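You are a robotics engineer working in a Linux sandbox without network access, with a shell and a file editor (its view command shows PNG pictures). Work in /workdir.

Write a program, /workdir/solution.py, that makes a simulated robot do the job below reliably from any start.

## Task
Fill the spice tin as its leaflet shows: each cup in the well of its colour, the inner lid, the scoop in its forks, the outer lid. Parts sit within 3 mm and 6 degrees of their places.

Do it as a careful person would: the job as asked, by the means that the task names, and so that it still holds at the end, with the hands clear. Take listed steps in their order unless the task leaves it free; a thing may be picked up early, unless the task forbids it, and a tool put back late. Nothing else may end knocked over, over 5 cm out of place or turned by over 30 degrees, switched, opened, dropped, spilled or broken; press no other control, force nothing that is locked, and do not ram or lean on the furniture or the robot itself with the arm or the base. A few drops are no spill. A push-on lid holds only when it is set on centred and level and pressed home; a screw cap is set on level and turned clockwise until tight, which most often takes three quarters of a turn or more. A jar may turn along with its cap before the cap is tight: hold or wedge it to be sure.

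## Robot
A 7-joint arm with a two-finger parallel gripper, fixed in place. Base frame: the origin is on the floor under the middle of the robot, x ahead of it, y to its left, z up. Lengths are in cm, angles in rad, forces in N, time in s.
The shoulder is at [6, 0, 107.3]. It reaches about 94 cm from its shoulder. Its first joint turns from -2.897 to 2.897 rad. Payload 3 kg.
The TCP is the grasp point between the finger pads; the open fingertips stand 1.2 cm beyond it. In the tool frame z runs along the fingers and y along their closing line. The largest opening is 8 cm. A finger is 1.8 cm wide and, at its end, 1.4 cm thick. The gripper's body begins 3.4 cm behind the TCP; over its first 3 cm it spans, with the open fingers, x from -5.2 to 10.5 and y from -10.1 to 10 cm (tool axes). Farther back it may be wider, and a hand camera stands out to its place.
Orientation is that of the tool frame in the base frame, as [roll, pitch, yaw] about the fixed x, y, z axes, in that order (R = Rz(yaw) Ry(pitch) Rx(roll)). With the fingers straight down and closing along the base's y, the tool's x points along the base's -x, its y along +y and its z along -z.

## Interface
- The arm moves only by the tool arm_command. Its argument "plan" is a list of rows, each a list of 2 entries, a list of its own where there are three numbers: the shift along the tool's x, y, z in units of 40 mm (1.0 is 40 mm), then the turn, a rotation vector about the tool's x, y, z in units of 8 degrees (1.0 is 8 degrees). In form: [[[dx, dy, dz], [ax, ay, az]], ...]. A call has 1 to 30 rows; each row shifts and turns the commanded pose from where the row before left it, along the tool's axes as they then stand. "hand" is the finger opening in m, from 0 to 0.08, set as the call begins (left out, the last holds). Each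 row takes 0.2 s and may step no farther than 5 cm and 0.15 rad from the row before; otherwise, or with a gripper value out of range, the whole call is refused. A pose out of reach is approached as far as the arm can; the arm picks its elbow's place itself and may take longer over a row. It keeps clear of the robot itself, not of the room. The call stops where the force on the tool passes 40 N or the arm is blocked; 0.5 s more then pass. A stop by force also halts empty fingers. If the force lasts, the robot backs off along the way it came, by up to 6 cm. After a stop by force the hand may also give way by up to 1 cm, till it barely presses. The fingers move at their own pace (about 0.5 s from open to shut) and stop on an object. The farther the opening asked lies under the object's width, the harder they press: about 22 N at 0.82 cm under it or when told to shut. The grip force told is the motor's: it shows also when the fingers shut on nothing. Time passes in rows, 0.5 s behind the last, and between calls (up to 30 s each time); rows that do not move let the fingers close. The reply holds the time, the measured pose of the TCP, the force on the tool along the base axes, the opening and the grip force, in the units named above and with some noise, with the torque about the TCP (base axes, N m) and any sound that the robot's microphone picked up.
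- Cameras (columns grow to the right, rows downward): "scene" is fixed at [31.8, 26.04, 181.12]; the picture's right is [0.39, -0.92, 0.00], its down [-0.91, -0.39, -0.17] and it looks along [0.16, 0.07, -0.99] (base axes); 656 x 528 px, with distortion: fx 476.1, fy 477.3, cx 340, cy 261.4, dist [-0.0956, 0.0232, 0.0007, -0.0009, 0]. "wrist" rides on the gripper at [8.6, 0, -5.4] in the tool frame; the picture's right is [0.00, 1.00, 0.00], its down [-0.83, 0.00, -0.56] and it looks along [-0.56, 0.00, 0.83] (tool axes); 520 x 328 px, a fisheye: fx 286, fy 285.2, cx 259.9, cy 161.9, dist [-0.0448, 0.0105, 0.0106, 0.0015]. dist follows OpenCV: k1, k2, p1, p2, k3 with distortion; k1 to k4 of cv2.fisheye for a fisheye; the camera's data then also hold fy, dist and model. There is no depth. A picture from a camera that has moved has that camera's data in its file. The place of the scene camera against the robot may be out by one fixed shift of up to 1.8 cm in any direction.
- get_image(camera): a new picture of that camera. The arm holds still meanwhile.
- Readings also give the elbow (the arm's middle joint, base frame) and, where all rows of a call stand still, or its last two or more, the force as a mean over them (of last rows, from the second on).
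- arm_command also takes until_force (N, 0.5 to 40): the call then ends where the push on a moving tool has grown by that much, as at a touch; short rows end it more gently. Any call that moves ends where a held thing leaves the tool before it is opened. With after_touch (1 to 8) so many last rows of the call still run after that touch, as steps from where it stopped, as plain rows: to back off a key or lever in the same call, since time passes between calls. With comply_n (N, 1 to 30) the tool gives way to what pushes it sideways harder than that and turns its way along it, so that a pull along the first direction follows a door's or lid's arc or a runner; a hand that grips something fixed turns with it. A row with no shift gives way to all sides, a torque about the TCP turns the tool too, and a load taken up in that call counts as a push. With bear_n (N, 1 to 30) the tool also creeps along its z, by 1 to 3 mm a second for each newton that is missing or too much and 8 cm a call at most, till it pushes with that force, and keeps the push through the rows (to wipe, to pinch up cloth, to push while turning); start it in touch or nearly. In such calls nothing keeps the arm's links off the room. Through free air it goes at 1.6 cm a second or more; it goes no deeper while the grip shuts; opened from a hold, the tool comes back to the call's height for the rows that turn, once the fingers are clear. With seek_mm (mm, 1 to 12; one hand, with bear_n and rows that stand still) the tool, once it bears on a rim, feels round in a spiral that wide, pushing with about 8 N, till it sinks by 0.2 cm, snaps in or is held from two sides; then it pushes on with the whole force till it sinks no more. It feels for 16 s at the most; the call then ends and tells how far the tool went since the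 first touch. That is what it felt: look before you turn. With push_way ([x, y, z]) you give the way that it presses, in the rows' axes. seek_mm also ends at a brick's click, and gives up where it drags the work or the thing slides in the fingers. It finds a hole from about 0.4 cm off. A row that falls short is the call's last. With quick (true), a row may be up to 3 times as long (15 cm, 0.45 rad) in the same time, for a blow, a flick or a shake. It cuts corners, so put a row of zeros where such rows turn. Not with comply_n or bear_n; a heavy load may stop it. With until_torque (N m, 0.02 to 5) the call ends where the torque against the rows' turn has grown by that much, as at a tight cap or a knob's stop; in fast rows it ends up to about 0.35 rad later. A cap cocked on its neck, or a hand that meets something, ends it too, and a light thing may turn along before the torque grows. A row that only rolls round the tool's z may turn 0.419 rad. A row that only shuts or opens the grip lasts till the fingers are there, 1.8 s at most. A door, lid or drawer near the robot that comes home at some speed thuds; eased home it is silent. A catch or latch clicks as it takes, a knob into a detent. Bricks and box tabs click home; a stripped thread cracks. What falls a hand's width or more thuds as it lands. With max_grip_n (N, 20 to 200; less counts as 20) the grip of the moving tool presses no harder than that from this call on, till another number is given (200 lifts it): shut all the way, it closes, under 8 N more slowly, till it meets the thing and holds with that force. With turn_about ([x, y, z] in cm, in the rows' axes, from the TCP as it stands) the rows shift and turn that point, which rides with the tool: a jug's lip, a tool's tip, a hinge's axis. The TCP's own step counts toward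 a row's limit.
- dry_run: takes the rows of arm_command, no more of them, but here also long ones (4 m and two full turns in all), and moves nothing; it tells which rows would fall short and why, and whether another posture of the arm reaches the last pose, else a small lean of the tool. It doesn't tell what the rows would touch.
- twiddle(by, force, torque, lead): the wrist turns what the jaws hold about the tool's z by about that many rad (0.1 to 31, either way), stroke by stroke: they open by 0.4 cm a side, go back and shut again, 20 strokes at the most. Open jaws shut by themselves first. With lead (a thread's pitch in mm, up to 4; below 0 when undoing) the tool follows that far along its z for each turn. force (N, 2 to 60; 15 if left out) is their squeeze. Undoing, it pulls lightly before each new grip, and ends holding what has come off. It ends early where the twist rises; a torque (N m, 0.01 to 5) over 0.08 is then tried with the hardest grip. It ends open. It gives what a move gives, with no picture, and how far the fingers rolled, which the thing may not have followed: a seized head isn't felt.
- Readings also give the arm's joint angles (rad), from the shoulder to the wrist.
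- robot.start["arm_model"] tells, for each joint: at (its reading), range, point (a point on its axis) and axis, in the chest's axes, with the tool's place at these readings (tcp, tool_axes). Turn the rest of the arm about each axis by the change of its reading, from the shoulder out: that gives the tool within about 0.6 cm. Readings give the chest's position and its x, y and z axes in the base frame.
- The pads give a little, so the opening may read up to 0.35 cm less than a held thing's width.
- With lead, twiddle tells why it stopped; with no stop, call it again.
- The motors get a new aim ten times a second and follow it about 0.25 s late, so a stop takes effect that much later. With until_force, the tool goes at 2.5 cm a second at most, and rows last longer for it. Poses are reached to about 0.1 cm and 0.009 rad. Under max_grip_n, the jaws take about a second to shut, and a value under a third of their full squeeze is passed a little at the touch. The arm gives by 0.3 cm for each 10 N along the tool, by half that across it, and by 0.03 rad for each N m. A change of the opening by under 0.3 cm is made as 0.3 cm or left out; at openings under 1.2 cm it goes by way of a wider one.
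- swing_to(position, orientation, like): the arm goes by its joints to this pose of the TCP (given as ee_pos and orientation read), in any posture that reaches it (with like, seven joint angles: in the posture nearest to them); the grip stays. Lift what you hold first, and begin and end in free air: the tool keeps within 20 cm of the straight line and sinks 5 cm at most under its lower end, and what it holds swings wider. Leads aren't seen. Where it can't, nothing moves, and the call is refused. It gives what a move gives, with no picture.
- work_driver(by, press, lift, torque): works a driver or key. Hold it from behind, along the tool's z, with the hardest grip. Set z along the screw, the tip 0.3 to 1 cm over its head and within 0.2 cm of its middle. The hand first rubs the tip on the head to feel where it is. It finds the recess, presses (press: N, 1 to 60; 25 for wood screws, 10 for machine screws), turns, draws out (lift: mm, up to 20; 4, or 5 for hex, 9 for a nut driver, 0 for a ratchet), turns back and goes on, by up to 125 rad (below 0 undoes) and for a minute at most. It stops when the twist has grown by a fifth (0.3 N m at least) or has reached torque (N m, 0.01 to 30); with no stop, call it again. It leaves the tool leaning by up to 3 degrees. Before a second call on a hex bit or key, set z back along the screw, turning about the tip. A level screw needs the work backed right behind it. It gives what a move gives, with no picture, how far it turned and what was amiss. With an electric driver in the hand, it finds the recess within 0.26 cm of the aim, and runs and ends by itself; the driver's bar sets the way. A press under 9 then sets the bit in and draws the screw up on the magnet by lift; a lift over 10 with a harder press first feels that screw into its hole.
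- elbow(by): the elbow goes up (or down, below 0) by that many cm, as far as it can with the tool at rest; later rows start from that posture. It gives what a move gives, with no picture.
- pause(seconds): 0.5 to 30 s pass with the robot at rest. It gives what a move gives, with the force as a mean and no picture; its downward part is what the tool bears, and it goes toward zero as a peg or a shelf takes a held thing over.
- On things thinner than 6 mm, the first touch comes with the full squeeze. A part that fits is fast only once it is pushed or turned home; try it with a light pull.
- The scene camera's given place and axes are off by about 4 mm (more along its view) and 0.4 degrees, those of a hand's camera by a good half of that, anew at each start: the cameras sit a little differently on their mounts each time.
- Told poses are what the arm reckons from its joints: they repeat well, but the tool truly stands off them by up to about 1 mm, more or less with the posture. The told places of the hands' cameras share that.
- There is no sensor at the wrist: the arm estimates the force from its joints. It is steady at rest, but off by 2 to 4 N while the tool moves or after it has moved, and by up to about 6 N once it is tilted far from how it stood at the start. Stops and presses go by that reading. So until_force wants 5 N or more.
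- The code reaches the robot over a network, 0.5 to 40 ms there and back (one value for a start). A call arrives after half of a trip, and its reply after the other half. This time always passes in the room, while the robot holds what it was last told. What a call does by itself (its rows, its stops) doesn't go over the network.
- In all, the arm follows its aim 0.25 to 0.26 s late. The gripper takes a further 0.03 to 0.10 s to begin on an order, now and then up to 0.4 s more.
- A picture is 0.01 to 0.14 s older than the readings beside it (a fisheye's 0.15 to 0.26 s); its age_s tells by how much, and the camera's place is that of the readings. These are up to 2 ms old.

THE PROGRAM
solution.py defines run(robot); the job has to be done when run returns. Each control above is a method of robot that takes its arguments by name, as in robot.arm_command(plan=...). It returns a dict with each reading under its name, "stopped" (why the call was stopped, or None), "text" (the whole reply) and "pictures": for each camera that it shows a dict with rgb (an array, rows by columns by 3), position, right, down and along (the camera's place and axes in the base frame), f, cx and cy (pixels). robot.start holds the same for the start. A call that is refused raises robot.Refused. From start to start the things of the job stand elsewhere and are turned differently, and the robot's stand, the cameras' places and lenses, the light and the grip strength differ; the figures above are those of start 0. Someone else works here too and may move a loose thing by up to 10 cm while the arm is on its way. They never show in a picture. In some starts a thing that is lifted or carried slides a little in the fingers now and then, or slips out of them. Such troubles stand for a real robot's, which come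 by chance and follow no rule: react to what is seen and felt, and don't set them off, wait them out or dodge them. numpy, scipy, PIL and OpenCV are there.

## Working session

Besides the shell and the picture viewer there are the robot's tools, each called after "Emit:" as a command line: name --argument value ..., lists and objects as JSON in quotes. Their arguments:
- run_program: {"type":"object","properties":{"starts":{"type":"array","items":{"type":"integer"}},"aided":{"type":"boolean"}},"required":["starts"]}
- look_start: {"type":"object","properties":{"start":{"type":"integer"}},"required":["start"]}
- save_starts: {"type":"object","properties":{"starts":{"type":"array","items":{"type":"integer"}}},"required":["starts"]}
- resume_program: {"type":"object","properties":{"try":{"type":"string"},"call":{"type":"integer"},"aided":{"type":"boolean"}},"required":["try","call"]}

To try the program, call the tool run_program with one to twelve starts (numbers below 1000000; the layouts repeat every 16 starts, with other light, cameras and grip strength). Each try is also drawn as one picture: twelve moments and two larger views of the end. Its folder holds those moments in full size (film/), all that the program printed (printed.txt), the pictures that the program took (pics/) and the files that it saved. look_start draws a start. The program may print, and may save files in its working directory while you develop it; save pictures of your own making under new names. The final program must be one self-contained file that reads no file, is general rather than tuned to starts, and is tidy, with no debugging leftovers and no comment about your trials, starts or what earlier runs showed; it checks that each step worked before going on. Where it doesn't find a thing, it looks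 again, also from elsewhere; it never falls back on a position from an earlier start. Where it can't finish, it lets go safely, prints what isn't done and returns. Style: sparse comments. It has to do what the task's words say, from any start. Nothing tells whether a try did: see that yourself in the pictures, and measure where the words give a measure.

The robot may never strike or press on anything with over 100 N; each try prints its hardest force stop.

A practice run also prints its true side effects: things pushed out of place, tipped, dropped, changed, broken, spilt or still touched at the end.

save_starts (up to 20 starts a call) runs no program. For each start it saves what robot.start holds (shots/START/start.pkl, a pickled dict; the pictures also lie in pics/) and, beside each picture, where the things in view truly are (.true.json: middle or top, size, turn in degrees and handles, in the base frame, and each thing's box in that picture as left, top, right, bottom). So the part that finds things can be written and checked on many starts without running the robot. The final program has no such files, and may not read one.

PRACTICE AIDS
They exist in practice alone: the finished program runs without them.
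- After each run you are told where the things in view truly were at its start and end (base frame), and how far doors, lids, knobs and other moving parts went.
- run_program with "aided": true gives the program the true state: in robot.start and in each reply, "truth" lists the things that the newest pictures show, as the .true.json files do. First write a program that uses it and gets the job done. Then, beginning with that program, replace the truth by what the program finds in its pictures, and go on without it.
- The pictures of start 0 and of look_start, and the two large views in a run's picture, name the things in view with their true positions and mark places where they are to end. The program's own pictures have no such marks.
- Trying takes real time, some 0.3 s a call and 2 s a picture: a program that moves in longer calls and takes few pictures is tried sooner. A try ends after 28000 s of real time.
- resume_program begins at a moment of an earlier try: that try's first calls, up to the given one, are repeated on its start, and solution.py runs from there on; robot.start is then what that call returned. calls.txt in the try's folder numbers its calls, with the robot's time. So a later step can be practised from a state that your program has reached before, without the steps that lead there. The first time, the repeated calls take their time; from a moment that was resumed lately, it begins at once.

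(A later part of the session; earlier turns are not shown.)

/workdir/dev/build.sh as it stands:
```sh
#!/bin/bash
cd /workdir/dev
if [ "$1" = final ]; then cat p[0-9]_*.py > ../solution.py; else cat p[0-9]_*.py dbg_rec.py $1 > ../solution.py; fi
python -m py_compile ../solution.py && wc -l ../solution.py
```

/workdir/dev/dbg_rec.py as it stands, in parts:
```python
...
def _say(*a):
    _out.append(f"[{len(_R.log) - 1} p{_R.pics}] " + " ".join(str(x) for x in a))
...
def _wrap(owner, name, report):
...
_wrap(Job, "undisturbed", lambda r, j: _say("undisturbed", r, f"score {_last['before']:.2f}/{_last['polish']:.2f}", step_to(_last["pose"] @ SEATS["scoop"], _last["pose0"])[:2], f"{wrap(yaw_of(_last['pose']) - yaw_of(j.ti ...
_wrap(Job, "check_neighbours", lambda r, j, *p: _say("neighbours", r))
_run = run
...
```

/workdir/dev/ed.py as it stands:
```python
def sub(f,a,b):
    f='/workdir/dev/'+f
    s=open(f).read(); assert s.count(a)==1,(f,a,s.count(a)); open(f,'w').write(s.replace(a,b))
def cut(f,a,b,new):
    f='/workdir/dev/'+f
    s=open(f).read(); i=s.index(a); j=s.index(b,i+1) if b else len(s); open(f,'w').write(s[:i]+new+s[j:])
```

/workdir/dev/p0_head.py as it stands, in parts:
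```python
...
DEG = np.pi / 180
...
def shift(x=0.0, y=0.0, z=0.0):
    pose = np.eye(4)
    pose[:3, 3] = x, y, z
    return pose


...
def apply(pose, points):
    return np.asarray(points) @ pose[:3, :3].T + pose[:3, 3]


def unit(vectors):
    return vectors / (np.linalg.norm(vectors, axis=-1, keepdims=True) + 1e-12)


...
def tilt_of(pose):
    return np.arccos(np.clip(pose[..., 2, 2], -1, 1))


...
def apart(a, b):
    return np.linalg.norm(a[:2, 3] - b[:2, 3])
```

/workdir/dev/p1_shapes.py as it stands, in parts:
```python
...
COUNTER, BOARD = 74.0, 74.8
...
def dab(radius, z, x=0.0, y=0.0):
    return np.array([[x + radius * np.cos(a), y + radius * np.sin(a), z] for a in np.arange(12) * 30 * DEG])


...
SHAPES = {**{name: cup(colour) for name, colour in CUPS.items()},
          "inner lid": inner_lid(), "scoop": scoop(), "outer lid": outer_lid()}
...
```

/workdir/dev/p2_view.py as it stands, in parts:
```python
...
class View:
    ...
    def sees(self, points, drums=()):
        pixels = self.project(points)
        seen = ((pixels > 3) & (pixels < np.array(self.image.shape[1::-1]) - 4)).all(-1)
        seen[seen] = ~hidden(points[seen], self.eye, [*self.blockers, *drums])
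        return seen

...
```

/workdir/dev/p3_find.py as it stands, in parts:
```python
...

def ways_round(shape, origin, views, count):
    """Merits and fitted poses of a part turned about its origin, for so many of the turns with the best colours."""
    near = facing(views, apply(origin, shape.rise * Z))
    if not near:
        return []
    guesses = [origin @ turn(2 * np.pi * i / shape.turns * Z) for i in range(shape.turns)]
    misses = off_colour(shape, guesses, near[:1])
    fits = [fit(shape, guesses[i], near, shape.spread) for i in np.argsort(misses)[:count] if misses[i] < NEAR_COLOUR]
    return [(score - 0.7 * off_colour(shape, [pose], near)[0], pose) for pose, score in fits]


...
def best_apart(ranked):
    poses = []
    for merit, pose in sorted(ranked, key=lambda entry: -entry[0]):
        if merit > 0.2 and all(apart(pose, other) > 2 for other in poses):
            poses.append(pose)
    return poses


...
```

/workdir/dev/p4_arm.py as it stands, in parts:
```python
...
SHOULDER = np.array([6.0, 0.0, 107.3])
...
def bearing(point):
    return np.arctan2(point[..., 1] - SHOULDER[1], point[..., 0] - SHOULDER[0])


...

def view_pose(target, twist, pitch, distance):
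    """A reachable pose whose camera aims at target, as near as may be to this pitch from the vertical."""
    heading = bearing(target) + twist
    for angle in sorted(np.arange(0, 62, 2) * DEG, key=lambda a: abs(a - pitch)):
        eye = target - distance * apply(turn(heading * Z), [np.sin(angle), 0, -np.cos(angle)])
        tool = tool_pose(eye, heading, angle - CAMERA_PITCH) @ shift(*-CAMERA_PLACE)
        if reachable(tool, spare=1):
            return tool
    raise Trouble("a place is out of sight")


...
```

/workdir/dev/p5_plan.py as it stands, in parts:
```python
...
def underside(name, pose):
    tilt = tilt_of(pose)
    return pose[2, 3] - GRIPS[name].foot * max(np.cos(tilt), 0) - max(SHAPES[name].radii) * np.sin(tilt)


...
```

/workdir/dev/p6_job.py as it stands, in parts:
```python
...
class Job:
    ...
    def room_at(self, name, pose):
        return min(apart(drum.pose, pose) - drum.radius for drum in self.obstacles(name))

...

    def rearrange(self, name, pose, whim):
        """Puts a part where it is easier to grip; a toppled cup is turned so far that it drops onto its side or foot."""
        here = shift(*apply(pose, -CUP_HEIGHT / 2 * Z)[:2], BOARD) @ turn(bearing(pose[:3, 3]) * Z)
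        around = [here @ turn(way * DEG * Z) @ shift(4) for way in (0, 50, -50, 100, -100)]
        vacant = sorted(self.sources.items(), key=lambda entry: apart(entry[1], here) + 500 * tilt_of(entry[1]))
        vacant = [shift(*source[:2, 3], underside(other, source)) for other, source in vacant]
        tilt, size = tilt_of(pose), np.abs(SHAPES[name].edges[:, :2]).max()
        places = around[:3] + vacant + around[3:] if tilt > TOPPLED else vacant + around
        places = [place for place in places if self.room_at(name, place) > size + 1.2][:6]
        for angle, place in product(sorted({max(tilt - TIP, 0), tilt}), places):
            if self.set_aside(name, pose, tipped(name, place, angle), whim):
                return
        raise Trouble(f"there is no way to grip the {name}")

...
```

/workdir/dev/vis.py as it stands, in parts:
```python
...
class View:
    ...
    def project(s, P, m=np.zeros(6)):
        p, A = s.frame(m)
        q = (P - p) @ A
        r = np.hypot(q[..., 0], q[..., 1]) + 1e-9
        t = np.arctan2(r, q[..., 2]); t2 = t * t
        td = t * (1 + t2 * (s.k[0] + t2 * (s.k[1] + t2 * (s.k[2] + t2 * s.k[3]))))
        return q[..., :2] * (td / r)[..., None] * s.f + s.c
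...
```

Emit:
run_program --starts '[33,36,39,41,42,50]' --aided true

```text
start 33: the program ran to its end; ended at 661 s after 286 calls; force stops 0; side effects: none; picture: runs/037_start33/film.png
truly, at the start (base frame, cm): round spice tin middle [59.7, 49.6, 76.4], turned -45.0 degrees; turmeric cup middle [54.4, 24.7, 76.3], turned 99.0 degrees; chilli cup middle [22.6, 50.7, 76.4], turned 37.0 degrees; cardamom cup middle [65.4, 14.2, 76.6], turned 106.0 degrees; salt cup middle [20.5, 59.7, 76.6], turned -33.0 degrees; cumin cup middle [74.8, 45.1, 76.3], turned -20.0 degrees; mustard seed cup middle [38.8, 50.0, 76.6], turned -154.0 degrees; rose petal cup middle [70.9, 21.4, 76.6], turned -45.0 degrees; inner lid middle [47.3, 65.7, 76.0], turned 138.0 degrees; wooden spice scoop middle [33.8, 59.1, 75.9], turned -46.0 degrees; outer lid middle [79.8, 30.3, 77.7], turned -45.0 degrees
truly, at the end (base frame, cm): round spice tin middle [59.7, 49.6, 76.4], turned -45.0 degrees; turmeric cup middle [59.8, 49.6, 76.2], turned 91.0 degrees; chilli cup middle [22.6, 50.7, 76.4], turned 37.0 degrees; cardamom cup middle [65.4, 14.2, 76.6], turned 106.0 degrees; salt cup middle [20.5, 59.7, 76.6], turned -33.0 degrees; cumin cup middle [104.7, 60.9, 76.3], turned -121.0 degrees; mustard seed cup middle [38.8, 50.0, 76.6], turned -154.0 degrees; rose petal cup middle [70.9, 21.4, 76.6], turned -45.0 degrees; inner lid middle [47.3, 65.7, 76.0], turned 138.0 degrees; wooden spice scoop middle [33.8, 59.1, 75.9], turned -46.0 degrees; outer lid middle [79.8, 30.3, 77.7], turned -45.0 degrees; spice board middle [36.5, 62.1, 74.7], turned -46.0 degrees; spice tin leaflet middle [76.8, 74.0, 87.3], turned -41.0 degrees; spice board middle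 [74.6, 25.1, 74.4], turned -45.0 degrees
Another try at the turmeric cup: let fall.
Another try at the cumin cup: let fall.
cpu 152.3 pics 112 calls 287

start 36: the program ran to its end; ended at 1115 s after 394 calls; force stops 0; side effects: none; picture: runs/037_start36/film.png
truly, at the start (base frame, cm): round spice tin middle [54.2, 42.3, 76.4], turned -44.0 degrees; turmeric cup middle [56.2, 20.7, 76.6], turned -21.0 degrees; chilli cup middle [29.5, 48.7, 76.6], turned -148.0 degrees; cardamom cup middle [65.4, 0.6, 76.4], turned -39.0 degrees; salt cup middle [18.4, 60.4, 76.6], turned -151.0 degrees; cumin cup middle [63.5, 11.4, 76.6], turned 143.0 degrees; mustard seed cup middle [38.2, 47.3, 76.3], turned -133.0 degrees; rose petal cup middle [53.6, 12.4, 76.3], turned -132.0 degrees; inner lid middle [37.6, 67.0, 76.0], turned -43.0 degrees; wooden spice scoop middle [30.0, 58.4, 75.9], turned -43.0 degrees; outer lid middle [79.2, 24.3, 77.7], turned 64.0 degrees; spice board middle [70.1, 21.6, 74.4], turned -47.0 degrees
truly, at the end (base frame, cm): round spice tin middle [54.2, 42.3, 76.4], turned -44.0 degrees; turmeric cup middle [56.2, 20.7, 76.6], turned -21.0 degrees; chilli cup middle [29.5, 48.7, 76.6], turned -148.0 degrees; cardamom cup middle [59.8, 43.9, 76.2], turned -14.0 degrees; salt cup middle [18.4, 60.4, 76.6], turned -151.0 degrees; cumin cup middle [63.5, 11.4, 76.6], turned 143.0 degrees; mustard seed cup middle [38.2, 47.3, 76.3], turned -133.0 degrees; rose petal cup middle [57.9, 15.5, 77.1], turned -50.0 degrees; inner lid middle [37.6, 67.0, 76.0], turned -43.0 degrees; wooden spice scoop middle [30.0, 58.4, 75.9], turned -43.0 degrees; outer lid middle [79.2, 24.3, 77.7], turned 64.0 degrees; spice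 board middle [70.1, 21.6, 74.4], turned -47.0 degrees
Another try at the cardamom cup: let fall.
Another try at the rose petal cup: let fall.
Another try at the rose petal cup: there is no way to grip the rose petal cup.
Another try at the rose petal cup: there is no way to grip the rose petal cup.
Another try at the rose petal cup: there is no way to grip the rose petal cup.
Another try at the rose petal cup: there is no way to grip the rose petal cup.
Another try at the rose petal cup: there is no way to grip the rose petal cup.
Another try at the rose petal cup: there is no way to grip the rose petal cup.
Another try at the rose petal cup: there is no way to grip the rose petal cup.
Another try at the rose petal cup: there is no way to grip the rose petal cup.
cpu 335.1 pics 150 calls 395

start 39: the program ran to its end; ended at 916 s after 408 calls; force stops 0; side effects: none; picture: runs/037_start39/film.png
truly, at the start (base frame, cm): round spice tin middle [49.9, 47.0, 76.4], turned -45.0 degrees; turmeric cup middle [51.0, 18.2, 76.6], turned -148.0 degrees; chilli cup middle [12.0, 57.5, 76.3], turned 179.0 degrees; cardamom cup middle [63.6, 41.2, 76.2], turned 63.0 degrees; salt cup middle [25.6, 42.3, 76.3], turned -70.0 degrees; cumin cup middle [59.3, 25.0, 76.6], turned 20.0 degrees; mustard seed cup middle [26.6, 52.9, 76.6], turned 35.0 degrees; rose petal cup middle [54.4, 31.7, 76.3], turned 177.0 degrees; inner lid middle [36.6, 70.3, 76.0], turned 50.0 degrees; wooden spice scoop middle [27.3, 61.5, 75.9], turned -49.0 degrees; outer lid middle [76.4, 29.6, 77.7], turned -34.0 degrees; spice board middle [67.5, 25.1, 74.4], turned -45.0 degrees
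truly, at the end (base frame, cm): round spice tin middle [49.8, 47.0, 76.4], turned -45.0 degrees; turmeric cup middle [51.0, 18.2, 76.6], turned -148.0 degrees; chilli cup middle [12.0, 57.5, 76.3], turned 179.0 degrees; cardamom cup middle [75.4, 44.4, 76.3], turned 122.0 degrees; salt cup middle [25.6, 42.3, 76.3], turned -70.0 degrees; cumin cup middle [59.3, 25.0, 76.6], turned 20.0 degrees; mustard seed cup middle [26.6, 52.9, 76.6], turned 35.0 degrees; rose petal cup middle [48.3, 41.5, 76.2], turned 161.0 degrees; inner lid middle [36.6, 70.3, 76.0], turned 50.0 degrees; wooden spice scoop middle [27.3, 61.5, 75.9], turned -49.0 degrees; outer lid middle [76.5, 29.6, 77.7], turned -34.0 degrees; spice board middle [67.5, 25.1, 74.4], turned -45.0 degrees; spice board middle [30.2, 64.3, 74.7], turned -49.0 degrees; spice tin leaflet middle [72.5, 67.1, 87.3], turned -44.0 degrees
Another try at the cardamom cup: let fall.
Another try at the rose petal cup: the rose petal cup has moved.
cpu 210.3 pics 161 calls 409

start 41: the program ran to its end; ended at 558 s after 242 calls; force stops 0; side effects: none; picture: runs/037_start41/film.png
truly, at the start (base frame, cm): round spice tin middle [52.0, 31.4, 76.4], turned -136.0 degrees; turmeric cup middle [65.8, 20.9, 76.6], turned 163.0 degrees; chilli cup middle [24.1, 44.7, 76.3], turned 21.0 degrees; cardamom cup middle [77.1, 5.4, 76.6], turned 148.0 degrees; salt cup middle [24.7, 57.0, 76.6], turned 35.0 degrees; cumin cup middle [72.9, 35.8, 76.3], turned -47.0 degrees; mustard seed cup middle [30.2, 37.2, 76.2], turned 3.0 degrees; rose petal cup middle [68.2, 12.2, 76.6], turned -126.0 degrees; inner lid middle [42.7, 62.4, 76.0], turned -48.0 degrees; wooden spice scoop middle [34.3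, 54.5, 75.9], turned -48.0 degrees; outer lid middle [88.0, 23.4, 77.6], turned 123.0 degrees; spice board middle [37.1, 57.4, 74.7], turned -48.0 degrees
truly, at the end (base frame, cm): round spice tin middle [52.0, 31.4, 76.4], turned -136.0 degrees; turmeric cup middle [65.8, 20.9, 76.6], turned 163.0 degrees; chilli cup middle [24.1, 44.7, 76.3], turned 21.0 degrees; cardamom cup middle [77.1, 5.4, 76.6], turned 148.0 degrees; salt cup middle [24.7, 57.0, 76.6], turned 35.0 degrees; cumin cup middle [78.5, 35.7, 77.1], turned -77.0 degrees; mustard seed cup middle [30.2, 37.2, 76.2], turned 3.0 degrees; rose petal cup middle [68.2, 12.2, 76.6], turned -126.0 degrees; inner lid middle [42.7, 62.4, 76.0], turned -48.0 degrees; wooden spice scoop middle [34.3, 54.5, 75.9], turned -48.0 degrees; outer lid middle [88.0, 23.4, 77.6], turned 123.0 degrees; spice board middle [74.6, 18.0, 74.4], turned -45.0 degrees; spice board middle [37.1, 57.4, 74.7], turned -48.0 degrees
Another try at the cumin cup: let fall.
cpu 132.0 pics 101 calls 243

start 42: the program ran to its end; ended at 776 s after 341 calls; force stops 0; side effects: none; picture: runs/037_start42/film.png
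truly, at the start (base frame, cm): round spice tin middle [48.4, 45.5, 76.4], turned -41.0 degrees; turmeric cup middle [59.7, 37.0, 76.3], turned -127.0 degrees; chilli cup middle [14.6, 52.3, 76.3], turned -74.0 degrees; cardamom cup middle [70.2, 23.5, 76.6], turned -32.0 degrees; salt cup middle [22.0, 49.0, 76.6], turned 55.0 degrees; cumin cup middle [47.5, 19.0, 76.3], turned -96.0 degrees; mustard seed cup middle [32.4, 49.1, 76.2], turned -159.0 degrees; rose petal cup middle [54.7, 31.7, 76.3], turned 31.0 degrees; inner lid middle [33.2, 70.0, 76.0], turned -45.0 degrees; wooden spice scoop middle [25.3, 61.7, 75.9], turned -45.0 degrees; outer lid middle [81.4, 31.6, 77.6], turned 46.0 degrees; spice board middle [67.5, 25.1, 74.4], turned -45.0 degrees
truly, at the end (base frame, cm): round spice tin middle [48.4, 45.5, 76.4], turned -41.0 degrees; turmeric cup middle [48.5, 45.5, 76.2], turned -173.0 degrees; chilli cup middle [14.6, 52.3, 76.3], turned -74.0 degrees; cardamom cup middle [70.2, 23.5, 76.6], turned -32.0 degrees; salt cup middle [22.0, 49.0, 76.6], turned 55.0 degrees; cumin cup middle [44.0, 49.4, 76.2], turned -41.0 degrees; mustard seed cup middle [32.4, 49.1, 76.2], turned -159.0 degrees; rose petal cup middle [47.4, 39.8, 76.2], turned 131.0 degrees; inner lid middle [33.2, 70.0, 76.0], turned -45.0 degrees; wooden spice scoop middle [25.3, 61.7, 75.9], turned -45.0 degrees; outer lid middle [81.4, 31.6, 77.6], turned 46.0 degrees; spice board middle [67.5, 25.1, 74.4], turned -45.0 degrees; spice board middle [27.9, 64.7, 74.7], turned -45.0 degrees; spice tin leaflet middle [68.1, 71.6, 87.3], turned -53.0 degrees
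Another try at the turmeric cup: let fall.
Another try at the cumin cup: let fall.
Another try at the rose petal cup: let fall.
cpu 159.7 pics 111 calls 342

start 50: the program ran to its end; ended at 70 s after 24 calls; force stops 0; side effects: none; picture: runs/037_start50/film.png
truly, at the start (base frame, cm): round spice tin middle [47.0, 35.3, 76.4], turned 98.0 degrees; turmeric cup middle [55.9, 18.7, 76.6], turned 128.0 degrees; chilli cup middle [20.9, 63.1, 76.6], turned 156.0 degrees; cardamom cup middle [68.0, 2.5, 76.6], turned -153.0 degrees; salt cup middle [13.9, 53.0, 76.3], turned -32.0 degrees; cumin cup middle [62.2, 12.7, 76.6], turned -45.0 degrees; mustard seed cup middle [33.1, 43.6, 76.4], turned 134.0 degrees; rose petal cup middle [67.4, 17.9, 76.6], turned -45.0 degrees; inner lid middle [35.5, 71.8, 76.0], turned 138.0 degrees; wooden spice scoop middle [28.8, 58.1, 75.9], turned -45.0 degrees; outer lid middle [76.3, 26.8, 77.7], turned -45.0 degrees; spice board middle [31.5, 61.2, 74.7], turned -45.0 degrees
truly, at the end (base frame, cm): round spice tin middle [47.0, 35.3, 76.4], turned 98.0 degrees; turmeric cup middle [55.9, 18.7, 76.6], turned 128.0 degrees; chilli cup middle [20.9, 63.1, 76.6], turned 156.0 degrees; cardamom cup middle [68.0, 2.5, 76.6], turned -153.0 degrees; salt cup middle [13.9, 53.0, 76.3], turned -32.0 degrees; cumin cup middle [62.2, 12.7, 76.6], turned -45.0 degrees; mustard seed cup middle [33.1, 43.6, 76.4], turned 134.0 degrees; rose petal cup middle [67.4, 17.9, 76.6], turned -45.0 degrees; inner lid middle [35.5, 71.8, 76.0], turned 138.0 degrees; wooden spice scoop middle [28.8, 58.1, 75.9], turned -45.0 degrees; outer lid middle [76.3, 26.8, 77.7], turned -45.0 degrees; spice board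 middle [71.1, 21.6, 74.4], turned -45.0 degrees; spice board middle [31.5, 61.2, 74.7], turned -45.0 degrees; spice tin leaflet middle [77.9, 61.4, 87.3], turned -32.0 degrees
cpu 26.2 pics 10 calls 25
```

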